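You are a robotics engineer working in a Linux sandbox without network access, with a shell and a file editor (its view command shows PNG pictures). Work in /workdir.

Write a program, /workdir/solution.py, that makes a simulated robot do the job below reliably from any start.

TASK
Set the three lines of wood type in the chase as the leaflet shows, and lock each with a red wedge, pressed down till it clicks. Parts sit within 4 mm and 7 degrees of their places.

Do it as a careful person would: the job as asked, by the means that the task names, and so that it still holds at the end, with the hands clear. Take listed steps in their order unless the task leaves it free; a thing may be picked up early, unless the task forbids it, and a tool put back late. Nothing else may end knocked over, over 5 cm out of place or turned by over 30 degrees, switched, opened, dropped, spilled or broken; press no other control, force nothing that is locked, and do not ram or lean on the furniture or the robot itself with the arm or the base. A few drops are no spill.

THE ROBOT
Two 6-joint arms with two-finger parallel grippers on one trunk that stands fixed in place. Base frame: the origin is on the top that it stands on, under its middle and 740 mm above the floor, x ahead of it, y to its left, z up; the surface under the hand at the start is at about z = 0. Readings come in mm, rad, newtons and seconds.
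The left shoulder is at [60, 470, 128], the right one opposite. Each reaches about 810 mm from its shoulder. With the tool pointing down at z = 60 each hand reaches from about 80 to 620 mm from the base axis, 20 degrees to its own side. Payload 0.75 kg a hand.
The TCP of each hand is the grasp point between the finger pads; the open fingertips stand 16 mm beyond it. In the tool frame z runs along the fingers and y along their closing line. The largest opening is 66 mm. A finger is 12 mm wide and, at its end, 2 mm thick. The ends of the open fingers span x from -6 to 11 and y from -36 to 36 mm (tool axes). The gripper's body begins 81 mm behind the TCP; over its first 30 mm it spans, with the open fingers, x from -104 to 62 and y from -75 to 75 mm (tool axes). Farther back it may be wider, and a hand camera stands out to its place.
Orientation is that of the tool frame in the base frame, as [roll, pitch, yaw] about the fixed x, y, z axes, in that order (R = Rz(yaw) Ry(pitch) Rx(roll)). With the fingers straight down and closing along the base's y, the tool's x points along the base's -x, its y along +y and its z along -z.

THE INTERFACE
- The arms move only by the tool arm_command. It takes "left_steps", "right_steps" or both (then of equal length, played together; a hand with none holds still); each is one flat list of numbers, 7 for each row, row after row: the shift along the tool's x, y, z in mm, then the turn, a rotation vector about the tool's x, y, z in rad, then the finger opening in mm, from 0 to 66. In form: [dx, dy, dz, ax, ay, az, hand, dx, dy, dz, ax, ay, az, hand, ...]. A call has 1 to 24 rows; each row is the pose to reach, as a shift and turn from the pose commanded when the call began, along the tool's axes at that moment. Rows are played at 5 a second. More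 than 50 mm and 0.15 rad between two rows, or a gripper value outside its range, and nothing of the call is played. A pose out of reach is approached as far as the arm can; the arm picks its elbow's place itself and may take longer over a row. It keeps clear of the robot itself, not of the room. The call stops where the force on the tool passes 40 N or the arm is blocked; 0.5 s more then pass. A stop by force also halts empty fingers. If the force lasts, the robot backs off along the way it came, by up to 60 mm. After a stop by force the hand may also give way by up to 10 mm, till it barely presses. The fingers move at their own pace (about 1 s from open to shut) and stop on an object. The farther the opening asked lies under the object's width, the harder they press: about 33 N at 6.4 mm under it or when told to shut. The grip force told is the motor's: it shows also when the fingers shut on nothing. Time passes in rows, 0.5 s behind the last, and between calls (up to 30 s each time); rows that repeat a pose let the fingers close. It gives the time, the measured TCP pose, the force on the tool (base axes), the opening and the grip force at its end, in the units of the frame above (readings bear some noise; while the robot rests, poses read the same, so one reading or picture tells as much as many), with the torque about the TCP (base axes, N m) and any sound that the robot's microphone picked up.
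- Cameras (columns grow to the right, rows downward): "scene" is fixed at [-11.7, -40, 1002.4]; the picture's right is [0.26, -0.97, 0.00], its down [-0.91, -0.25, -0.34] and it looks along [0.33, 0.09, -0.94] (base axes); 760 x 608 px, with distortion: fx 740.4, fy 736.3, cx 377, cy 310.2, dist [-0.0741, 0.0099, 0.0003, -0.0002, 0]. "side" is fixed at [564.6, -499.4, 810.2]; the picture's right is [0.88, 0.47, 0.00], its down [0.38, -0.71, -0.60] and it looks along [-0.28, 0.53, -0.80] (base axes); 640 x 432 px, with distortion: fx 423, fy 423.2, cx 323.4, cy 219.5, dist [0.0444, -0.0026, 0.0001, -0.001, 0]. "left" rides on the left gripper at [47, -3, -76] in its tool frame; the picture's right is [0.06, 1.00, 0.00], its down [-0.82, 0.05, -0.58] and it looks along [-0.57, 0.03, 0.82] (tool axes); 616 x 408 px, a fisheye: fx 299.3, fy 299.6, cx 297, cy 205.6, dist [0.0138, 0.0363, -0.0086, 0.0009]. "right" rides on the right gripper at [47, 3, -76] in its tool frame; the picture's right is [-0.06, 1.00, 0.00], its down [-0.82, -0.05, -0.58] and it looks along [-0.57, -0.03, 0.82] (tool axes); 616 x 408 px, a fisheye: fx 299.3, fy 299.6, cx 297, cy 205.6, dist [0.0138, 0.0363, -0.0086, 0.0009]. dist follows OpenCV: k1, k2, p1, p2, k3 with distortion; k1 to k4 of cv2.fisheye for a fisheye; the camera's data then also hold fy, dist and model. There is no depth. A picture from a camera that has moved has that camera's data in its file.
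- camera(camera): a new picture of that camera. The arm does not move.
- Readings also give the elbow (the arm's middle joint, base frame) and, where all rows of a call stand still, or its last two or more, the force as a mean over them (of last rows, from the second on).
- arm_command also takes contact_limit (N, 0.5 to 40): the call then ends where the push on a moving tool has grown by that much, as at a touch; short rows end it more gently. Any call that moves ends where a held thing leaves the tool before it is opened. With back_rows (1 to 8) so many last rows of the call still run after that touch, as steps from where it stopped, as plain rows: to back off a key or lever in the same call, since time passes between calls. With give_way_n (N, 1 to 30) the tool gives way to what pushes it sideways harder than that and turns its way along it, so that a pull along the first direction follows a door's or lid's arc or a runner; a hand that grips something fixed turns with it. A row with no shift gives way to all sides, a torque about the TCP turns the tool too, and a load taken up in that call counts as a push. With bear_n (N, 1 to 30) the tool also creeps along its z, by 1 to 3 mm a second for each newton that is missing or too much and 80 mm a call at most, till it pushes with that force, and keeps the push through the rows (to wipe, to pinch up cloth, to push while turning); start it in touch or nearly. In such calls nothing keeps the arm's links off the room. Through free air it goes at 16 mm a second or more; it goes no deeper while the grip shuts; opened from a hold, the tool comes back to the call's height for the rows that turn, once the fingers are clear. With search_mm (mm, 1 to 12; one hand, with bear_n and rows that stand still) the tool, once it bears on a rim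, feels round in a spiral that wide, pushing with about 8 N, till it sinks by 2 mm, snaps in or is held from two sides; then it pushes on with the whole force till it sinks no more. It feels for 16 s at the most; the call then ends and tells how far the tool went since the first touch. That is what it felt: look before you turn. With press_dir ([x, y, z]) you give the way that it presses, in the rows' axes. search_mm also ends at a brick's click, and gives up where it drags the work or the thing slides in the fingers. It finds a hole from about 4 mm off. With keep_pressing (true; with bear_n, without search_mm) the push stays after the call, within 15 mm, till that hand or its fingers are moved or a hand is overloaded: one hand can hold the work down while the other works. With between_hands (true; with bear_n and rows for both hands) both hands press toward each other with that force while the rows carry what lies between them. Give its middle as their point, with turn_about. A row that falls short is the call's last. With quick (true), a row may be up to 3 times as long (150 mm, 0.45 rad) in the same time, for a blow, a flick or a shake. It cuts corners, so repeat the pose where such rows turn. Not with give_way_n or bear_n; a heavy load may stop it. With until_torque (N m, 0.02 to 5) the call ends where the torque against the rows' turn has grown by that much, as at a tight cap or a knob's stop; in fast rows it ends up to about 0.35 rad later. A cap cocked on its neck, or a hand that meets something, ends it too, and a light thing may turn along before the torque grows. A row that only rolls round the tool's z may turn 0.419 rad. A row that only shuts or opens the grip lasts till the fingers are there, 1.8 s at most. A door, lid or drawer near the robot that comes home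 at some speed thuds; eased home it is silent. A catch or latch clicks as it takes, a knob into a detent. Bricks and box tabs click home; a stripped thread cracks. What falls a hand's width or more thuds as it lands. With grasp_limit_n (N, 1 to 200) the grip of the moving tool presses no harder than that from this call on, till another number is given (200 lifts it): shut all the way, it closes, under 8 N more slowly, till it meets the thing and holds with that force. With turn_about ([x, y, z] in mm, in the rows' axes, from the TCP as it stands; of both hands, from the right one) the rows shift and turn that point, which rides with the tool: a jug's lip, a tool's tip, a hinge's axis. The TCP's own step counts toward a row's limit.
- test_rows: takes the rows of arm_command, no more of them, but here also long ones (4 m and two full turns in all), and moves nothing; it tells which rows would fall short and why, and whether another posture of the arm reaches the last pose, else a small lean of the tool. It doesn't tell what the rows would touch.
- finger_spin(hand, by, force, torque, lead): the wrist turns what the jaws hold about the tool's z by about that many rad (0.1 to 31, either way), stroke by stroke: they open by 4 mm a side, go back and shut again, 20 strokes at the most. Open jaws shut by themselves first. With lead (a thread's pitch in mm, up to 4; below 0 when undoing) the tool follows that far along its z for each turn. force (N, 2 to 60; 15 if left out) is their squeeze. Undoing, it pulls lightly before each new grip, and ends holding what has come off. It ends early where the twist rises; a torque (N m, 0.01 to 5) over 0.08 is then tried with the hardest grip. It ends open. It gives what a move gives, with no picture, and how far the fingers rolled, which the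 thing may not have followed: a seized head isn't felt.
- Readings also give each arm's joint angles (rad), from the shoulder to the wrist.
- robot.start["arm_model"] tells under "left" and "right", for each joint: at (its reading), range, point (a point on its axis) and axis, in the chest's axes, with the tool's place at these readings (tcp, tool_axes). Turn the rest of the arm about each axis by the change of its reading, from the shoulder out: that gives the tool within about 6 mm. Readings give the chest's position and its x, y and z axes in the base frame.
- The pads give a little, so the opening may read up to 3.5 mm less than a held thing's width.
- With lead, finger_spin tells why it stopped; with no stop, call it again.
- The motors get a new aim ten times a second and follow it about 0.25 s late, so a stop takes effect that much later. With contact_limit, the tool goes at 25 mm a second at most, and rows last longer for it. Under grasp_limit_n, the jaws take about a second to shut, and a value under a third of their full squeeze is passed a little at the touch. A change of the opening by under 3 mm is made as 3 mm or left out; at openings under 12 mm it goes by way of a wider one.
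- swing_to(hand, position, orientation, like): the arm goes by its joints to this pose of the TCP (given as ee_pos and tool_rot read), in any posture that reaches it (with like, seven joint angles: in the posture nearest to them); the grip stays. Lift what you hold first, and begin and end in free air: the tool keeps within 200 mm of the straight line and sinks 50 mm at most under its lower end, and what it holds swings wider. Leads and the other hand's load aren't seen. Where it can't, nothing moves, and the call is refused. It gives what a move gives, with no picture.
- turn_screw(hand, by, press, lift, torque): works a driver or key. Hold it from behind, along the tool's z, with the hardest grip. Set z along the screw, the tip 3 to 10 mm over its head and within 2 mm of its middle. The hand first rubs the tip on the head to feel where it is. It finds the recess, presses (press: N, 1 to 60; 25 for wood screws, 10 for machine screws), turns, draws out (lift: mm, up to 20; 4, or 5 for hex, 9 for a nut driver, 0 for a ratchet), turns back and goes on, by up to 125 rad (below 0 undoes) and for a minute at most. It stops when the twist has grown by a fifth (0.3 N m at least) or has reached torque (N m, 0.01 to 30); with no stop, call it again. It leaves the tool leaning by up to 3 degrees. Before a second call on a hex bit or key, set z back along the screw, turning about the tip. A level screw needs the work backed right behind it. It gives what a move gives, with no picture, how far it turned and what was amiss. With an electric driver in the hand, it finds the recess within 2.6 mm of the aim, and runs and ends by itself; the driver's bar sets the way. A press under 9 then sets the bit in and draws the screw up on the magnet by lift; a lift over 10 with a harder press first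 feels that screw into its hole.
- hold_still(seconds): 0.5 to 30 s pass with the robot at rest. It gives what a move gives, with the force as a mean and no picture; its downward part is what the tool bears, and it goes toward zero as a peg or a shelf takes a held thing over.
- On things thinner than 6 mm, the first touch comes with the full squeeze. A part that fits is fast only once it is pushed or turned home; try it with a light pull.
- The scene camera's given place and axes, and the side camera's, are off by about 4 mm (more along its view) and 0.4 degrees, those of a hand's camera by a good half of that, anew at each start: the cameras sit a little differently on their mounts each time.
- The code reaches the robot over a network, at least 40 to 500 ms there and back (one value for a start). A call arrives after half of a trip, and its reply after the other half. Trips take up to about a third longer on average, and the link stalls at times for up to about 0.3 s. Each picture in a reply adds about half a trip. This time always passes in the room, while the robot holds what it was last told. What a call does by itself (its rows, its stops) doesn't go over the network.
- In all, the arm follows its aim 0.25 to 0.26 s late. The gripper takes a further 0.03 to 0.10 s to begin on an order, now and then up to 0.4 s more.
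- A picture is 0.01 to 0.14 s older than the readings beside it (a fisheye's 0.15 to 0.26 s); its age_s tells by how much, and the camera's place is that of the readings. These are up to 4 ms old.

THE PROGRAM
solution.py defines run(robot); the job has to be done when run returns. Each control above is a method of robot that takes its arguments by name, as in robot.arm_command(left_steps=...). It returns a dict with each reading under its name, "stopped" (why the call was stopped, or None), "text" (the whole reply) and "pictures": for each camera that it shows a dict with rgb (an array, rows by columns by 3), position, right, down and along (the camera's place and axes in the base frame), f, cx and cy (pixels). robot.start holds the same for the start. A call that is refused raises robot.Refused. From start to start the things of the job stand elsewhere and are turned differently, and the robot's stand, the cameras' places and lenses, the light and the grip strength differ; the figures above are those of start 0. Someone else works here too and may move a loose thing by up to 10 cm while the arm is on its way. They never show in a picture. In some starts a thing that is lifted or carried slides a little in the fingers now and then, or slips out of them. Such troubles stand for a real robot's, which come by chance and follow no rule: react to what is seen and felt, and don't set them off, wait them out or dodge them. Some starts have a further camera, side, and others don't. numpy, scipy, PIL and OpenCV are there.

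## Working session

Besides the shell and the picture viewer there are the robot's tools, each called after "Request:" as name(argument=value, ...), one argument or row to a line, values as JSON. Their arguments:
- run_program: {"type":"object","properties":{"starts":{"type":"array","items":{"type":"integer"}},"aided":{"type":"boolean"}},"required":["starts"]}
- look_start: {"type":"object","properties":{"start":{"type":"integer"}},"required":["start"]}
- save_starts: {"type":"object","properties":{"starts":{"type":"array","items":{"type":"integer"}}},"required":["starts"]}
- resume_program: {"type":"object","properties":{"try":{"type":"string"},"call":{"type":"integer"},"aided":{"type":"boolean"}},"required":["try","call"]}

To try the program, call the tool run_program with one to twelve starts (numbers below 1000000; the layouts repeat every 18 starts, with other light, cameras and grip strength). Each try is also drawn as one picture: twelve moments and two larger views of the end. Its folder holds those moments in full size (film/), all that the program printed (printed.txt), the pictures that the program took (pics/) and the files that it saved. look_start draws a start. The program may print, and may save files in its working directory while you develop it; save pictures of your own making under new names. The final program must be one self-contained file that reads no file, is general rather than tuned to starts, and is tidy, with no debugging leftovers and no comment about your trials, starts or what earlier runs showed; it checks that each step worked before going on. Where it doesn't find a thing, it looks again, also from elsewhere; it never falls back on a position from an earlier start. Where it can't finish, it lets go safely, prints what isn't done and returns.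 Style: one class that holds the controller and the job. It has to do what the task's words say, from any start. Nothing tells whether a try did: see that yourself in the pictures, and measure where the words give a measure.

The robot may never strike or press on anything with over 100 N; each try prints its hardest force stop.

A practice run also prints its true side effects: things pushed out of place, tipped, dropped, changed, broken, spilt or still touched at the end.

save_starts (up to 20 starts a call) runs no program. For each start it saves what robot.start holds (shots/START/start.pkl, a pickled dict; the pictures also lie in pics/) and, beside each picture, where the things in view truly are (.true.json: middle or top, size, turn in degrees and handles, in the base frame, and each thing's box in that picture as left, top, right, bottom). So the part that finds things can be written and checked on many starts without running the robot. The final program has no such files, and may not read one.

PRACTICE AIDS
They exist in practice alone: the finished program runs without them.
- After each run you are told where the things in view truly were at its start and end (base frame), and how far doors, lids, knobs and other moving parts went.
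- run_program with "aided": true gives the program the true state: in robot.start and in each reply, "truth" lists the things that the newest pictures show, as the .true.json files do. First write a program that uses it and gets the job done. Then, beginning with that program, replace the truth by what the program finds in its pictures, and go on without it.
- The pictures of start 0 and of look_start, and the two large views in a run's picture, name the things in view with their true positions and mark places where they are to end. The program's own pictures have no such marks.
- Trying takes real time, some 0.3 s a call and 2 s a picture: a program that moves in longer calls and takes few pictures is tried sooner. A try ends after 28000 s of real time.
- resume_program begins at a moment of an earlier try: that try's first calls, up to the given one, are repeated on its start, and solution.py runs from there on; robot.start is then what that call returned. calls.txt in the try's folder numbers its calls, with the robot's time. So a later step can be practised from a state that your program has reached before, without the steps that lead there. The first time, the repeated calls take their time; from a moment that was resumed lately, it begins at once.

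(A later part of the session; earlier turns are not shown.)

```bash
cd /workdir; sed -n 1,420p parts/b_class.py
```

```text
class Typesetter:
    """The controller and the job. A step that fails raises RuntimeError and is then planned anew."""

    SLACK = np.array([0.7, 0.7, 0.7, 0.004, 0.004, 0.004])      # what an arm's error model leaves over
    LOOSE = np.array([1.0, 1.0, 0.0, 0.0, 0.0, 0.02])           # a part sliding on its support
    MOVED = np.array([5.0, 5.0, 3.0, 0.1, 0.1, 0.1])            # a part that was knocked
    IN_HAND = np.array([1.5, 0.3, 1.5, 0.015, 0.05, 0.015])     # a part sliding between the fingers
    SQUEEZE = 22.0

    def __init__(self, robot):
        self.robot = robot
        self.state, self.cov = np.zeros(0), np.zeros((0, 0))
        self.parts, self.lost_at, self.spots, self.chase, self.clicked = [], [], [], None, False
        self.attempt = None
        self.fixed_cameras = {
            name: self.add_body(make_view(picture).stated, (4, 4, 6, 0.008, 0.008, 0.008))
            for name, picture in robot.start["pictures"].items() if name in ("scene", "side")}
        self.arms = [self.add_arm("right", -1), self.add_arm("left", 1)]
        self.slots = self.lay_out_slots()

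    @staticmethod
    def lay_out_slots():
        letters, wedges = [], []
        for number, line in enumerate(LINES):
            end, before, y = HALF_LENGTH, None, PITCH * (1 - number)
            for kind in line + ("wedge",):
                width, _, height = size_of(kind)
                x = (end - HALF_LENGTH) / 2 if kind == "wedge" else end - width / 2
                before = Record(kind=kind, line=number + 1, before=before, part=None, done=False,
                                frame=shift(x, y, FLOOR + height / 2))
                (wedges if kind == "wedge" else letters).append(before)
                end -= width
        return letters + wedges

    # ------------------------------------------------------------------------------------ the filter

    def add_body(self, base, sigma, parent=None, **more):
        """Adds a frame whose pose on its parent is base, but for errors that the filter estimates."""
        index = len(self.state) + np.arange(len(sigma))
        self.state = np.r_[self.state, np.zeros(len(sigma))]
        self.cov = block_diag(self.cov, np.diag(np.square(sigma)))
        return Record(base=base, index=index, parent=parent, **more)

    def add_arm(self, name, side):
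        start = self.robot.start
        shoulder = shift(*np.add(start["chest position"], start["arm_model"][name]["point"][1]))
        read = self.read_pose(start, name)
        q = inverse(inv(shoulder) @ read)
        stand = self.add_body(shoulder, (4, 4, 4, 0.004, 0.004, 0.004))
        links = self.add_body(None, [0.03] * 3 + [0.05] * 3 + [0.01] * 6 + [0.004] * 3, stand, q=q)
        flange = self.add_body(EYE, (1, 1, 1, 0.02, 0.02, 0.02), links)
        tool = self.add_body(EYE, self.SLACK, flange)
        camera = self.add_body(inv(read) @ make_view(start["pictures"][name]).stated,
                               (2, 2, 2.5, 0.005, 0.005, 0.005), tool)
        return Record(name=name, side=side, stand=stand, links=links, tool=tool, camera=camera,
                      aim=q + friction(q)[0], lead=np.zeros(6), opening=WIDE, width=start[name + "_gripper_width"],
                      trust=0.25, force=np.zeros(3), held=None, parked=False, calibrated=False, finger_looks=0,
                      failed=[])

    def add_part(self, kind, frame):
        part = self.add_body(frame, (8, 8, 3, 0.004, 0.004, 0.1), kind=kind, seen=1, missed=0, sighted=True,
                             expected=True, tracked=kind != "wedge", levelled=False, outlines=[])
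        self.parts.append(part)
        return part

    def forget(self, part):
        self.parts = [other for other in self.parts if other is not part]
        if part.seen > 1:
            self.lost_at.append(self.place(part)[:3, 3])
        for slot in self.slots:
            if slot.part is part:
                slot.part, slot.done = None, False

    def restart(self, body, parent, frame, sigma):
        """Gives a body a new parent and a fresh estimate; frame is its pose in the room."""
        body.parent, body.base = parent, inv(self.place(parent)) @ frame
        self.state[body.index] = self.cov[body.index] = self.cov[:, body.index] = 0
        self.loosen(body, sigma)

    def loosen(self, body, sigma):
        """Widens a body's uncertainty; sigma is taken along the axes that the body has when upright."""
        turn = self.place(body)[:3, :3].T @ spin(Z, heading(self.place(body)))[:3, :3]
        spread = block_diag(turn, turn) * sigma
        self.cov[np.ix_(body.index, body.index)] += spread @ spread.T

    @staticmethod
    def on_parent(body, errors):
        if body.base is None:
            return forward(body.q + joint_errors(body.q) @ errors)
        return body.base @ nudge(errors)

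    def place(self, body, state=None):
        if body is None:
            return EYE
        state = self.state if state is None else state
        return self.place(body.parent, state) @ self.on_parent(body, state[body.index])

    def between(self, origin, body, state=None):
        return inv(self.place(origin, state)) @ self.place(body, state)

    def sensitivity(self, body, state, known):
        """How a body moves in the room with each of the estimated errors."""
        if body is None:
            return np.zeros((6, len(state)))
        if id(body) not in known:
            errors = state[body.index]
            back = inv(self.on_parent(body, errors))
            moves = np.array([back @ self.on_parent(body, errors + step) for step in 1e-6 * np.eye(len(errors))])
            own = 1e6 * moves[:, [0, 1, 2, 2, 0, 1], [3, 3, 3, 1, 2, 0]].T
            known[id(body)] = self.sensitivity(body.parent, state, known).copy()
            known[id(body)][:, body.index] += adjoint(self.place(body, state)) @ own
        return known[id(body)]

    def motion(self, camera, body, state, known):
        """How a body moves before a camera, along its own axes, with each of the estimated errors."""
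        return adjoint(inv(self.place(body, state))) @ (self.sensitivity(body, state, known)
                                                        - self.sensitivity(camera, state, known))

    def evidence(self, view, frame, sight):
        """What a sight tells of its body's pose: an information matrix and its pull on that pose."""
        def seen_at(moved):
            return sight.weights @ (project(view, moved, sight.points) - sight.pixels).ravel()

        misfit = seen_at(frame)
        slopes = np.array([seen_at(frame @ nudge(step)) - misfit for step in 1e-5 * np.eye(6)]) * 1e5
        trusted = slopes / (1 + (misfit / sight.outlier) ** 2)
        information = trusted @ slopes.T
        bias = np.array([0.08, 0.08, 0.2, 0.002, 0.002, 0.001]) * max(norm(frame[:3, 3]) / 190, 1) ** 2
        limit = inv(np.eye(6) + information * bias ** 2)
        return limit @ information, -limit @ trusted @ misfit

    def fuse(self, view, camera, sights, state):
        """An iterated Kalman update, begun at state. A part that is far from where it was is taken as moved."""
        for _ in range(3):
            known, prior = {}, self.cov.copy()
            information, pull = np.zeros_like(prior), np.zeros(len(state))
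            for sight in sights:
                motion = self.motion(camera, sight.body, state, known)
                own, own_pull = self.evidence(view, self.between(camera, sight.body, state), sight)
                own_pull += own @ motion @ (state - self.state)
                spread = own + own @ motion @ self.cov @ motion.T @ own + 1e-6 * np.eye(6)
                if hasattr(sight.body, "kind") and own_pull @ np.linalg.solve(spread, own_pull) > 40:
                    jump = 3 * self.IN_HAND if self.is_held(sight.body) else self.MOVED
                    prior[sight.body.index, sight.body.index] += jump ** 2
                information += motion.T @ own @ motion
                pull += motion.T @ own_pull
            cov = np.linalg.solve(np.eye(len(state)) + prior @ information, prior)
            state = self.state + cov @ pull
        return state, (cov + cov.T) / 2

    def settle_levels(self):
        """A part whose height is known well enough stands on a board, like most, or else on the table."""
        blocks = [part for part in self.parts if part.parent is None and part.tracked]
        for part in blocks:
            frame = self.place(part)
            row = np.zeros(len(self.state))
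            row[part.index[:3]] = part.base[Z, :3]
            level, variance = self.level_under(part.kind, frame), row @ self.cov @ row
            error = level - underside(part.kind, frame)
            witnesses = sum(other.levelled and norm(self.place(other)[:3, 3] - frame[:3, 3]) < 250 for other in blocks)
            if not part.levelled and variance < 1.5 ** 2 and abs(error) < 2 and (level > 0 or witnesses > 2):
                gain = self.cov @ row / (variance + 0.3 ** 2)
                self.state, self.cov = self.state + gain * error, self.cov - np.outer(gain, row @ self.cov)
                part.levelled = True

    @staticmethod
    def level_under(kind, frame):
        return BOARD if underside(kind, frame) > BOARD / 2 else 0.0

    # ------------------------------------------------------------------------------------ seeing

    def hidden(self, camera, body, points, state):
        """Which points of a body lie behind other parts."""
        eye, ends = self.place(camera, state)[:3, 3], apply(self.place(body, state), points)
        result = np.zeros(len(points), bool)
        for part in self.parts:
            if part is not body:
                back = inv(self.place(part, state))
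                start = apply(back, eye)
                rays, half = apply(back, ends) - start + 1e-9, size_of(part.kind) / 2 + (1, 1, 0)
                half[Z] -= 0 if part.kind == "wedge" else 1.2
                cuts = np.array([(-half - start) / rays, (half - start) / rays])
                enter, leave = cuts.min(0).max(1), cuts.max(0).min(1)
                result |= (enter < leave) & (enter < 1) & (leave > 0)
        return result

    def in_plain_view(self, view, camera, part, state):
        frame = self.between(camera, part, state)
        points = np.array(list(itertools.product((-1, 0, 1), (-1, 0, 1), (0,)))) * (size_of(part.kind) / 2 - 4)
        if part.kind != "wedge":
            points[:, Z] = FACE
            if not self.faces_camera(view, frame @ shift(0, 0, FACE)):
                return False
        return (self.is_near(frame) and is_blind(view, project(view, frame, points)).sum() <= 1 + self.is_held(part)
                and not self.hidden(camera, part, points, state).any())

    def is_held(self, part):
        return any(part is arm.held for arm in self.arms)

    @staticmethod
    def is_near(frame):
        return frame[Z, 3] > 30 and norm(frame[:3, 3]) < 330

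    @staticmethod
    def faces_camera(view, face):
        return -unit(face[:3, 3]) @ face[:3, Z] > 0.45 and pixels_per_mm(view, face) > 0.8

    def edge_sight(self, view, camera, body, edges, reach, state):
        if len(edges) < 4:
            return None
        found, pixels, normals = find_edges(view, self.between(camera, body, state), edges, reach)
        if body is not camera.parent:
            found &= ~self.hidden(camera, body, edges[:, :3], state)
        if found.sum() < 4:
            return None
        noise, near = (3.0, reach / 4 + 1) if hasattr(body, "kind") else (0.5, reach / 4)
        return Record(body=body, points=edges[found, :3], pixels=pixels[found], outlier=near / noise,
                      weights=block_diag(*normals[found]) / noise)

    def glyph_sight(self, view, part, face, reach):
        """Finds a block's face near that pose before the camera."""
        angles = (-0.24, -0.12, 0, 0.12, 0.24) if reach > 4 else (0,)
        score, _, face = search_glyphs(view, face, (part.kind,), reach, angles)[0]
        sight = align_glyph(view, face, part.kind) if score > 0.5 else None
        if sight is None or sight.score < 0.8:
            return None
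        return Record(body=part, outlier=np.inf, **vars(sight))

    def agreement(self, view, camera, sight, state):
        """How many of a sight's edge points lie on the estimated edges."""
        if sight is None:
            return 0
        pixels = project(view, self.between(camera, sight.body, state), sight.points)
        return int((abs(sight.weights @ (pixels - sight.pixels).ravel()) < 1.6 * sight.outlier).sum())

    def track(self, view, camera, bodies, state):
        """Looks for bodies ever nearer to the estimate. Gives their sights and the filter's update."""
        known, doubts, sights = {}, {}, {}
        for body in bodies:
            motion = self.motion(camera, body, self.state, known)
            sigma = np.sqrt(np.diag(motion @ self.cov @ motion.T))
            doubts[id(body)] = 3 * np.hypot(sigma[:3].max(), sigma[5] * (70 if body is self.chase else 10))
        for stage in range(4):
            for body in bodies:
                frame, doubt = self.between(camera, body, state), doubts[id(body)]
                reach = max(3, int(min(doubt * view.focal[0] / norm(frame[:3, 3]) + 4, 16) / 1.8 ** stage))
                if body is self.chase:
                    edges = chase_edges(inv(frame)[:3, 3])
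                    sights[id(body)] = self.edge_sight(view, camera, body, edges, reach, state)
                elif body.kind == "wedge" and self.is_near(frame):
                    edges = wedge_edges(view, frame)
                    if body.parent is self.chase:
                        edges = edges[apply(self.between(self.chase, body, state), edges[:, :3])[:, Z] > WALL + 1]
                    sights[id(body)] = self.edge_sight(view, camera, body, edges, reach, state)
                elif stage < 2 and not sights.get(id(body)) and self.in_plain_view(view, camera, body, state):
                    sights[id(body)] = self.glyph_sight(view, body, frame @ shift(0, 0, FACE), int(min(doubt + 3, 18)))
            state, cov = self.fuse(view, camera, [sight for sight in sights.values() if sight], state)
        return sights, state, cov

    def observe(self, view, camera, guess=None):
        """Updates the filter with all that a picture shows, but without the chase if its edges do not fit."""
        parts = [part for part in self.parts if part.tracked]
        sights, state, cov = self.track(view, camera, parts + [self.chase], self.state if guess is None else guess)
        edges = sights[id(self.chase)]
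        fitting = self.agreement(view, camera, edges, state)
        self.chase.sighted = fitting >= 18 and fitting >= 0.7 * len(edges.points)
        if not self.chase.sighted and (edges or guess is not None):
            sights, state, cov = self.track(view, camera, parts, self.state)
        self.state, self.cov = state, cov
        for part in self.parts:
            sight = sights.get(id(part))
            part.sighted = self.agreement(view, camera, sight, state) >= 8 if part.kind == "wedge" else bool(sight)
            part.expected = self.in_plain_view(view, camera, part, state)

    def measure_fingers(self, view, arm):
        """The fingertips show how the camera sits on the hand."""
        state, edges = self.state, finger_edges(arm.width)
        for reach in (4, 3) if arm.finger_looks else (18, 9, 5, 3):
            sight = self.edge_sight(view, arm.camera, arm.tool, edges, reach, state)
            if sight is None:
                return
            state, cov = self.fuse(view, arm.camera, [sight], state)
        if self.agreement(view, arm.camera, sight, state) >= 32:
            self.state, self.cov = state, cov
            arm.finger_looks += 1

    def align_with_chase(self, view, camera, sweep):
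        """Finds the chase that far round its expected pose, and gives an estimate that agrees with it, or None."""
        angles = np.arange(-sweep, sweep + 1, 8) / 200
        score, frame = search_chase(view, self.between(camera, self.chase) @ shift(0, 0, 8), sweep, angles)
        if score < 0.55:
            return None
        points = np.array([(60, 0, 0), (-60, 0, 0), (0, 60, 0), (0, -60, 0)])
        sight = Record(body=self.chase, points=points + (0, 0, 8), pixels=project(view, frame, points),
                       weights=np.eye(8) / 4, outlier=np.inf)
        return self.fuse(view, camera, [sight], self.state)[0]

    def take_picture(self, arm):
        view = make_view(self.robot.camera(camera=arm.name)["pictures"][arm.name])
        if arm.finger_looks < 4 and not arm.held:
            self.measure_fingers(view, arm)
        mask_fingers(view, self.between(arm.camera, arm.tool), arm.width)
        return view

    def look(self, arm, sweep=0):
        """Takes a picture with a hand's camera and brings the map up to date."""
        view = self.take_picture(arm)
        self.observe(view, arm.camera, self.align_with_chase(view, arm.camera, sweep) if sweep else None)
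        if arm.calibrated:
            self.find_wedges(view, arm.camera)
            self.tally()
            self.find_blocks(view, arm.camera)
            self.settle_levels()
        return view

    def look_at_chase(self, arm):
        """Tells whether the chase, or the type in it, is seen where it was."""
        self.loosen(self.chase, 0.3 * self.LOOSE)
        self.look(arm)
        return self.chase.sighted or sum(part.sighted for part in self.parts if part.parent is self.chase) > 2

    def follow_chase(self, arm):
        """Looks for a chase that has been moved, from high above and from several sides."""
        middle = self.place(self.chase)[:3, 3]
        self.loosen(self.chase, (40, 40, 0, 0, 0, 0.3))
        for offset in ((0, 0, 0), (-50, 60, 0), (-50, -60, 0), (50, 0, 0)):
            if self.view_from(arm, middle + offset, 270):
                self.look(arm, sweep=128)
                if self.chase.sighted:
                    return
        raise RuntimeError("the chase is not where it was")

    def tally(self):
        """Drops the loose parts that are no longer where they were."""
        for part in self.parts:
            if part.sighted:
                part.seen, part.missed = part.seen + 1, 0
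            elif part.expected and part.parent is None:
                part.missed += 1
                if part.missed >= min(part.seen, 2):
                    self.forget(part)

    def is_known(self, camera, point):
        """Whether the line of sight to a point at the height of the faces runs into a part on the map."""
        ray = point - self.place(camera)[:3, 3]
        return self.hidden(camera, None, [point - 11 * ray / ray[Z]], self.state)[0]

    def is_in_chase(self, point, margin=0):
        return (abs(apply(inv(self.place(self.chase)), point)[:2]) < np.add(OUTER, margin)).all()

    @staticmethod
    def is_in_work_area(point):
        return 60 < point[X] < (LEAFLET_FOOT + 25 if abs(point[Y]) < LEAFLET_HALF else 620) and abs(point[Y]) < 580

    def read_block(self, view, face):
        """Tells which face lies near that pose before the camera: its kind and pose, or None."""
        matches = search_glyphs(view, face, GLYPHS, 8, np.arange(36) * np.pi / 18)[:3]
        matches = [(align_glyph(view, face, kind).score, kind, face) for score, kind, face in matches if score > 0.6]
        score, kind, face = max(matches, key=lambda match: match[0], default=(0, None, None))
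        return (kind, face) if score > 0.84 else None

    def find_blocks(self, view, camera):
        eye, sights = self.place(camera), []
        plane = shift(eye[X, 3], eye[Y, 3], BOARD + size_of("E")[Z] / 2 + FACE - 0.5)
        for spot in apply(plane, dark_spots(view, inv(eye) @ plane, 2.8 * (eye[Z, 3] - plane[Z, 3]))):
            face = inv(eye) @ shift(*spot)
            if (not self.is_in_work_area(spot) or self.is_known(camera, spot) or self.is_in_chase(spot)
                    or unit(eye[:3, 3] - spot)[Z] < 0.62):
                continue
            match = self.read_block(view, face)
            if match is None or self.is_known(camera, (eye @ match[1])[:3, 3]):
                continue
            part = self.add_part(match[0], eye @ match[1] @ shift(0, 0, -FACE))
            sight = self.in_plain_view(view, camera, part, self.state) and self.glyph_sight(view, part, match[1], 2)
            if sight:
                sights.append(sight)
            else:
                self.forget(part)
        self.state, self.cov = self.fuse(view, camera, sights, self.state)

    def find_wedges(self, view, camera):
        eye = self.place(camera)
        for outline in red_outlines(view):
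            middle = unproject(view, eye, [outline.middle], BOARD + 8)[0]
            distance = norm(middle - eye[:3, 3])
            wedges = [part for part in self.parts if part.kind == "wedge"]
            if (not 380 < outline.area * (distance / view.focal[0]) ** 2 < 1400 or distance > 330
                    or not self.is_in_work_area(middle) or self.is_in_chase(middle)):
                continue
            pixels = [project(view, self.between(camera, wedge), (0, 0, 0)) for wedge in wedges]
            wedge = next((wedge for wedge, pixel in zip(wedges, pixels)
                          if norm(pixel - outline.middle) < 0.8 * np.sqrt(outline.area)), None)
            if wedge is None:
                rim = unproject(view, eye, outline.pixels, BOARD + 8)[:, :2]
                long_axis = np.linalg.svd(rim - rim.mean(0), full_matrices=False)[2][0]
                fits = fit_wedge([(view, eye, outline.pixels)], middle, np.arctan2(-long_axis[X], long_axis[Y]))
                if fits[0][0] > 1.5:
                    continue
                wedge = self.add_part("wedge", fits[0][1])
                wedge.seen = 0
            wedge.sighted |= not wedge.tracked
            wedge.outlines = wedge.outlines[-3:] + [(view, eye, outline.pixels)]

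    # ------------------------------------------------------------------------------------ moving

    @staticmethod
    def read_pose(reply, name):
        return pose(Rotation.from_euler("xyz", reply[name + "_tool_rot"]).as_matrix(), reply[name + "_ee_pos"])

    def note_pose(self, arm, read):
        """Takes over a read pose. The farther the arm has gone, the less its old slack tells."""
        q = inverse(inv(arm.stand.base) @ read)
        kept, index = np.exp(-norm(q - arm.links.q) / 0.4 - 0.02), arm.tool.index
        arm.links.q = q
        self.state[index] *= kept
        self.cov[index] *= kept
        self.cov[:, index] *= kept
        self.cov[index, index] += (1 - kept ** 2) * self.SLACK ** 2
```

```bash
cd /workdir; sed -n 420,780p parts/b_class.py
```

```text
    def solver(self, arm):
        """A function that gives the joint readings at which the tool truly has a pose."""
        before, after = inv(self.place(arm.stand)), inv(self.between(arm.links, arm.tool))
        errors = self.state[arm.links.index]

        def joints(tool, least_bend=0.2):
            q = inverse(before @ tool @ after, least_bend)
            return q - joint_errors(q - errors[:6]) @ errors
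        return joints

    def command(self, arm, rows):
        """Plays rows. Where they end early, the command is only roughly known till the next free move."""
        reply = self.robot.arm_command(**{arm.name + "_steps": np.ravel(rows).tolist()})
        self.note_pose(arm, self.read_pose(reply, arm.name))
        arm.width, arm.force, arm.parked = reply[arm.name + "_gripper_width"], reply[arm.name + "_ft_force"], False
        self.clicked |= any(sound in str(reply.get("heard")) for sound in ("snap", "click"))
        trouble = reply["stopped"] or ("out of reach" in reply["text"] and "a pose was out of reach")
        if trouble:
            arm.aim, arm.trust = arm.links.q + (0 if reply["stopped"] else friction(arm.links.q)[0]), 1.0
        if arm.held and arm.width < self.SQUEEZE + 2:
            part, arm.held = arm.held, None
            self.forget(part)
            raise RuntimeError(f"the {part.kind} slipped out of the fingers")
        if trouble:
            raise RuntimeError(f"the {arm.name} arm was held up: {trouble}")

    def drive(self, arm, path, touching=False):
        """Plays a path of joint angles, with each joint's command ahead of it by that joint's friction."""
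        last, aims = arm.links.q, [arm.aim]
        for q in path:
            sag, band = friction(q)
            lead = np.clip(arm.lead + (q - last) / 0.0015, -1, 1)
            if len(aims) > 1 and abs(lead - arm.lead)[1:3].max() > 0.8:
                aims += aims[-1:] * 2       # time for the shoulder or the elbow to get to where it turns back
            arm.lead, last = lead, q
            aim = q + sag + arm.lead * band
            step = twist_of(inv(forward(aims[-1])) @ forward(aim))
            count = int(max(norm(step[:3]) / 45, norm(step[3:]) / 0.135, abs(aim - aims[-1]).max() / 0.2)) + 1
            aims += list(np.linspace(aims[-1], aim, count + 1)[1:])
        aims = aims[1:] + aims[-1:]
        for chunk in np.array_split(aims, (len(aims) + 21) // 22):
            back, arm.aim = inv(forward(arm.aim)), chunk[-1]
            self.command(arm, [np.r_[twist_of(back @ forward(aim)), arm.opening] for aim in chunk])
            if abs(arm.links.q - chunk[-1]).max() > 0.2:
                arm.aim, arm.trust = arm.links.q + friction(arm.links.q)[0], 1.0
                raise RuntimeError(f"the {arm.name} arm did not follow its path")
        if not touching:
            arm.aim, arm.trust = arm.aim + arm.trust * (arm.links.q + sag + arm.lead * band - arm.aim), 0.25

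    def straight(self, arm, poses, step):
        """Joint angles along straight lines through these poses of the tool."""
        joints, path = self.solver(arm), []
        for start, end in zip(poses, poses[1:]):
            twist = twist_of(inv(start) @ end)
            count = int(max(norm(twist[:3]), 250 * norm(twist[3:])) / step) + 1
            path += [joints(start @ nudge(twist * (i + 1) / count)) for i in range(count)]
        return path

    def move(self, arm, *goals, step=7, touching=False):
        self.drive(arm, self.straight(arm, (self.place(arm.tool),) + goals, step), touching)

    def tip_error(self, arm, goal):
        """The way from the fingertips to where they are at the goal: across and along their closing line, and up."""
        way = apply(goal, (0, 0, TIP + 6)) - apply(self.place(arm.tool), (0, 0, TIP + 6))
        return apply(spin(Z, -heading(goal)), way)

    def lower(self, arm, *goals, **options):
        """A move down that must not end on anything."""
        self.move(arm, *goals, **options)
        if self.tip_error(arm, goals[-1])[Z] < (-4.5 if arm.force[Z] > 10 else -7):
            raise RuntimeError(f"the {arm.name} hand met something on its way down")

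    def correct(self, arm, goal, tolerance):
        """Moves again till the tool is that near to the goal."""
        for _ in range(3):
            if (abs(self.tip_error(arm, goal)) > tolerance).any():
                self.move(arm, goal)

    def lowest(self, arm, tool):
        """The height of the lowest point of the fingertips and what they hold."""
        tips = apply(tool, np.r_[TIP_CORNERS + (0, 35, 0), TIP_CORNERS - (0, 35, 0)])[:, Z].min()
        return min(tips, underside(arm.held.kind, tool @ self.between(arm.tool, arm.held))) if arm.held else tips

    def travel(self, arm, goal, opening=None):
        """Takes an arm to a goal, once the other one is out of its way."""
        for other in self.arms:
            if other is not arm and not other.parked:
                self.park(other)
        self.swing(arm, goal, opening)

    def swing(self, arm, goal, opening):
        """Goes up, across in joint space by the clearest of several arcs, and down to the goal."""
        start, joints = self.place(arm.tool), self.solver(arm)
        above = [raised(tool, max(SKYLINE + 28 - self.lowest(arm, tool), 8)) for tool in (start, goal)]
        ends = [joints(tool, 0.3) for tool in above]
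        shares = np.linspace(0, 1, int(abs(ends[1] - ends[0]).max() / 0.12) + 5)
        shares = (shares + (1 - np.cos(np.pi * shares)) / 2)[:, None] / 2
        before, after = self.place(arm.stand), self.between(arm.links, arm.tool)

        def arc(bow):
            return ends[0] + shares * (ends[1] - ends[0]) + np.sin(np.pi * shares) * (0, bow[0], bow[1], 0, 0, 0)

        def risk(bow):
            tools = [before @ forward(q + joint_errors(q) @ self.state[arm.links.index]) @ after for q in arc(bow)]
            return 10 * norm(bow) + sum(max(room_depth(tool) + 15, 0) + 3 * max(SKYLINE + 22 - self.lowest(arm, tool), 0)
                                        for tool in tools[1:-1])

        bow = min(((0, 0), (-0.05, 0), (-0.12, 0.05), (-0.25, 0.15), (-0.25, 0.3), (-0.45, 0.4), (0, -0.1)), key=risk)
        rise = self.straight(arm, (start, above[0]), 14)
        if arm.trust == 1 or opening not in (None, arm.opening) and self.lowest(arm, start) < SKYLINE + 3:
            self.drive(arm, rise)
            rise = []
        arm.opening = arm.opening if opening is None else opening
        self.drive(arm, rise + list(arc(bow)[1:]) + self.straight(arm, (above[1], goal), 7))

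    def park(self, arm):
        self.swing(arm, shift(200, 430 * arm.side, 250) @ spin(Y, np.pi), None if arm.held else WIDE)
        arm.parked = True

    def set_fingers(self, arm, opening):
        arm.opening = opening
        for _ in range(3):
            self.command(arm, [[0] * 6 + [opening]] * 2)
            if opening <= self.SQUEEZE or arm.width > opening - 1.5:
                return
        raise RuntimeError(f"the {arm.name} fingers did not open")

    def relax(self, arm):
        """Takes the push off the arm, so that it stays where it is when the fingers open."""
        q = arm.links.q
        sag, band = friction(q)
        aim = q + sag + np.clip(arm.aim - q - sag, -0.7 * band, 0.7 * band)
        step = twist_of(inv(forward(arm.aim)) @ forward(aim))
        arm.lead = (aim - q - sag) / band
        count, arm.aim = int(max(norm(step[:3]) / 20, norm(step[3:]) / 0.1)) + 1, aim
        self.command(arm, [np.r_[step * (i + 1) / count, arm.opening] for i in range(count)])

    # ------------------------------------------------------------------------------------ planning

    @staticmethod
    def effort(joints, tool, rise=0):
        """How awkward a pose of the tool is; infinite where it, or the pose that far above it, is out of reach."""
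        margins = np.array([np.minimum(q - JOINT_LOW, JOINT_HIGH - q) for q in (joints(tool), joints(raised(tool, rise)))])
        if margins.min() < 0:
            return np.inf
        lean = np.arccos(np.clip(-tool[Z, Z], -1, 1))
        return (4 * lean ** 2 + 0.5 * max(-tool[Z, X], 0) + 0.5 * np.square(np.maximum(1 - margins.min(0) / 0.25, 0)).sum()
                + 0.2 * max(room_depth(tool) + 6, 0))

    @staticmethod
    def mistrust(arm, tool):
        """A cost for a pose of the tool that is like those at which steps have failed."""
        return 3 * sum((abs(inv(tool) @ other - EYE) < (0.25, 0.25, 0.25, 25)).all() for other in arm.failed)

    def view_from(self, arm, point, distance, yaws=np.arange(12) * np.pi / 6, slant=0.2):
        """Brings a hand's camera to that distance from a point. Tells whether the arm can do so."""
        ahead = arm.camera.base[:3, 3] + distance * np.array([-np.sin(slant), 0, np.cos(slant)])
        joints = self.solver(arm)
        tools = [flat(*point, yaw) @ spin(Y, np.pi + lean) @ shift(*-ahead)
                 for yaw in yaws for lean in (0, -0.25, 0.25, -0.5)]
        costs = [self.effort(joints, tool) + 0.3 * abs(joints(tool) - arm.links.q).max()
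                 if self.lowest(arm, tool) > SKYLINE + 10 else np.inf for tool in tools]
        if min(costs) > 6:
            return False
        self.travel(arm, tools[int(np.argmin(costs))], None if arm.held else WIDE)
        return True

    def obstacles(self, part):
        """Points along the top edges of the other parts and of the chase."""
        square = np.array([(x, y, 0) for x in np.linspace(-1, 1, 7) for y in np.linspace(-1, 1, 7)])
        clouds = [apply(self.place(self.chase), square * (*OUTER, 0) + (0, 0, WALL))]
        for other in self.parts:
            if other is not part:
                frame = self.place(other)
                upright = flat(*frame[:2, 3], apply(frame, corners_of(other.kind))[:, Z].max() - 1.5, heading(frame))
                clouds.append(apply(upright, square * (abs(inv(upright)[:3, :3] @ frame[:3, :3]) @ size_of(other.kind) / 2)))
        return np.concatenate(clouds)

    @staticmethod
    def fit_fingers(tool, obstacles):
        """The opening at which the hand best keeps clear of the obstacles, and how far it still intrudes."""
        points = apply(inv(tool), obstacles)
        depths = {opening: max(hand_depth(points, opening).max() + 1.5, 0) for opening in (42, 39, 36)}
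        opening = min(depths, key=lambda opening: depths[opening] - 0.25 * opening)
        return opening, depths[opening]

    def floor_at(self, kind, frame):
        """How low the fingertips may go beside a part."""
        return WALL + 2.4 if self.is_in_chase(frame[:3, 3]) else underside(kind, frame) + 3

    def grips(self, kind, start, goal):
        """Poses of the tool on a part, closing along its y axis, that suit both where it is and where it goes."""
        rolls = [np.arctan2(-frame[Z, X], frame[Z, Z]) for frame in (start, goal)]
        turn = (rolls[1] - rolls[0] + np.pi) % (2 * np.pi) - np.pi
        if abs(turn) > 2:
            return
        leans = np.radians((-5, 0, 5)) + turn / 2 if abs(turn) > 1 else np.radians((0, -10, 10, -20, 20, -30, 30))
        floors = [self.floor_at(kind, frame) for frame in (start, goal)]
        centre, depth = (0, 0, 4), 6
        if kind == "wedge":
            centre, depth = ((-1.5, 0, 5), 4) if floors[1] > WALL else ((0, 0, 1), 4)
        for lean, flip in itertools.product(leans, (0, np.pi)):
            grip = shift(*centre) @ spin(Y, -lean - rolls[0]) @ spin(Z, flip) @ spin(Y, np.pi) @ shift(-PAD, 0, depth - TIP)
            back = max((floor - apply(frame @ grip, TIP_CORNERS)[:, Z].min()) / -(frame @ grip)[Z, Z]
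                       for frame, floor in zip((start, goal), floors))
            yield grip @ shift(0, 0, -max(back, 0))

    def best_carry(self, kind, start, goal, solvers, obstacles):
        """The easiest way to take a part from start to goal in one grip, or None."""
        best = None
        for grip in self.grips(kind, start, goal):
            for arm, joints in zip(self.arms, solvers):
                cost = self.effort(joints, start @ grip, 36)
                cost += self.effort(joints, goal @ grip, 38) if cost < np.inf else 0
                if cost < (best.cost if best else np.inf):
                    cost += sum(0.3 * self.fit_fingers(tool, obstacles)[1] + self.mistrust(arm, tool)
                                for tool in (start @ grip, goal @ grip))
                    if best is None or cost < best.cost:
                        best = Record(cost=cost, arm=arm, grip=grip, goal=goal)
        return best

    def plan(self, part, slot):
        """The first carry of the easiest route to a slot, straight or by way of a free spot, or None."""
        kind, start = part.kind, self.place(part)
        solvers, obstacles = [self.solver(arm) for arm in self.arms], self.obstacles(part)

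        def onward(frame, targets):
            carries = [(self.best_carry(kind, frame, goal, solvers, obstacles), rest) for goal, rest in targets]
            carries = [Record(**vars(carry), total=carry.cost + 2.5 + rest) for carry, rest in carries if carry]
            return min(carries, key=lambda carry: carry.total, default=None)

        goal = self.place(self.chase) @ slot.frame
        goals = [(goal, 0), (goal @ spin(Z, np.pi), 0)] if kind in ("flower", "wedge") else [(goal, 0)]
        direct = onward(start, goals) if start[Z, Z] > 0.7 else None
        if direct and direct.total < 5.5:
            return Record(**vars(direct), slot=slot)
        upright, lying = [], []
        for frame in self.stands(part, EYE):
            carry = onward(frame, goals)
            upright += [(frame, carry.total)] if carry else []
        if start[Z, Z] < 0.7:
            for (frame, rest), side in itertools.product(upright, (-1, 1)):
                rolled = resting(kind, frame @ spin(Y, side * np.pi / 2), underside(kind, frame))
                if start[Z, Z] < -0.7 or rolled[Z, X] * start[Z, X] > 0:
                    carry = onward(rolled, [(frame, rest)])
                    lying += [(rolled, carry.total)] if carry else []
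        relay = onward(start, upright + lying)
        if direct and (relay is None or direct.total < relay.total):
            return Record(**vars(direct), slot=slot)
        return relay and Record(**vars(relay), slot=None)

    def map_free_spots(self, view, camera):
        """Notes the places where the picture shows bare table or bare board."""
        grid = raster(400, 640, 0.25) + (280, 0, BOARD / 2)
        pixels = project(view, inv(self.place(camera)), grid)
        colours = np.log(sample(cv2.GaussianBlur(view.image, (0, 0), 2), pixels) + 10)
        tint = colours[..., 0] - colours[..., 2]
        disc = cv2.getStructuringElement(cv2.MORPH_ELLIPSE, (17, 17))
        bare = ((cv2.morphologyEx(tint, cv2.MORPH_GRADIENT, disc) < 0.2)
                & (cv2.morphologyEx(colours[..., 1], cv2.MORPH_GRADIENT, disc) < 0.4)
                & (cv2.dilate(is_blind(view, pixels).astype(np.uint8), disc) == 0))
        green = colours[..., 1] > colours[..., 0] + 0.1
        self.spots = [np.r_[point[:2], 0] for point in grid[bare & green]]

    def map_board_spots(self):
        """Notes places on the boards: those where parts lie, drawn in from the rim toward their neighbours."""
        places = np.array([self.place(part)[:2, 3] for part in self.parts
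                           if part.levelled and self.level_under(part.kind, self.place(part)) > 0])
        for place in places:
            near = places[norm(places - place, axis=1) < 130]
            if len(near) > 2:
                self.spots.append(np.r_[(place + near.mean(0)) / 2, BOARD])

    def room_at(self, point, part):
        """How far a point is from the nearest part other than that one."""
        return min((norm(self.place(other)[:2, 3] - point[:2]) for other in self.parts if other is not part),
                   default=np.inf)

    def free_spots(self, part):
        """A few well spread spots clear of everything but that part: some for both arms, some near the part."""
        def for_both(spot):
            return np.hypot(spot[X] - 60, abs(spot[Y]) + 470) + 3 * max(205 + 0.27 * abs(spot[Y]) - spot[X], 0)

        def near(spot):
            return norm(spot - start) + max(260 - spot[X], 0)

        start, chosen = self.place(part)[:3, 3], []
        others = np.array([self.place(other)[:2, 3] for other in self.parts if other is not part] + [(0, 0)])
        for count, order in ((5, for_both), (9, near)):
            for spot in sorted(self.spots, key=order):
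                if (len(chosen) < count and all(norm(spot - other) > 50 for other in chosen) and spot[X] > 150
                        and norm(others - spot[:2], axis=1).min() > 55 and not self.is_in_chase(spot, 42)):
                    chosen.append(spot)
        return chosen

    def stands(self, part, like):
        """Poses of a part on the free spots, the same way up as in that pose."""
        rest = pose((spin(Z, -heading(like)) @ like)[:3, :3], (0, 0, 0))
        return [resting(part.kind, flat(*spot, yaw) @ rest, spot[Z])
                for spot in self.free_spots(part) for yaw in np.arange(8) * np.pi / 4]

    # ------------------------------------------------------------------------------------ handling

    def check_reach(self, arm, tool, part):
        if self.effort(self.solver(arm), tool, 30) == np.inf:
            raise RuntimeError(f"the {arm.name} arm does not reach far enough for the {part.kind}")

    def pick(self, arm, part, grip):
        """Looks at a part from just above, takes it, and lifts it."""
        for attempt in range(4):
            goal = self.place(part) @ grip
            hover, self.attempt = raised(goal, SKYLINE + 12 - self.lowest(arm, goal)), (arm, goal)
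            self.check_reach(arm, goal, part)
            opening = self.fit_fingers(goal, self.obstacles(part))[0]
            if attempt == 0:
                self.travel(arm, hover, opening)
            else:
                arm.opening = opening
                self.move(arm, hover)
            self.loosen(part, 2 * self.LOOSE)
            self.confirm(arm, part, self.look(arm))
            goal = self.place(part) @ grip
            if norm(self.tip_error(arm, goal)[:2]) < 4 and abs(twist_of(inv(goal) @ self.place(arm.tool))[5]) < 0.12:
                break
        else:
            raise RuntimeError(f"the hand did not come over the {part.kind}")
        self.lower(arm, raised(goal, 14), goal)
        self.correct(arm, goal, (2.5, 2.5, 1.8))
        self.set_fingers(arm, self.SQUEEZE)
        if not -5 < arm.width - size_of(part.kind)[Y] < 1.5:
            self.set_fingers(arm, opening)
            self.loosen(part, 5 * self.LOOSE)
            raise RuntimeError(f"the fingers missed the {part.kind}")
        start, held = self.place(part), self.between(arm.tool, part)
        square = Rotation.align_vectors([(0, np.sign(held[Y, Y]), 0)], [held[:3, Y]])[0].as_matrix()
        self.restart(part, arm.tool, self.place(arm.tool) @ pose(square @ held[:3, :3], held[:3, 3] * (1, 0, 1)),
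                     self.IN_HAND)
        arm.held, arm.source = part, start

    def confirm(self, arm, part, view):
        """Makes sure that a close picture shows the part, and that it is what it was taken for."""
        good = part.sighted or (part.kind == "wedge" and part.parent is self.chase)
        if good and part.kind != "wedge":
            face = self.between(arm.camera, part) @ shift(0, 0, FACE)
            kind, read = self.read_block(view, face) or (None, face)
            good = kind == part.kind and (kind == "flower" or read[:3, X] @ face[:3, X] > 0.8)
        if not good:
            self.forget(part)
            self.find_blocks(view, arm.camera)
            raise RuntimeError(f"the {part.kind} is not where it was")

    def tool_for(self, arm, frame):
        """The pose of the tool that brings what it holds to that pose."""
        return frame @ self.between(arm.held, arm.tool)

    def find_in_hand(self, arm):
        """Makes sure that the last picture showed the held part, or else looks for it farther off."""
        if not arm.held.sighted:
            self.loosen(arm.held, 4 * self.IN_HAND)
            self.look(arm)
```

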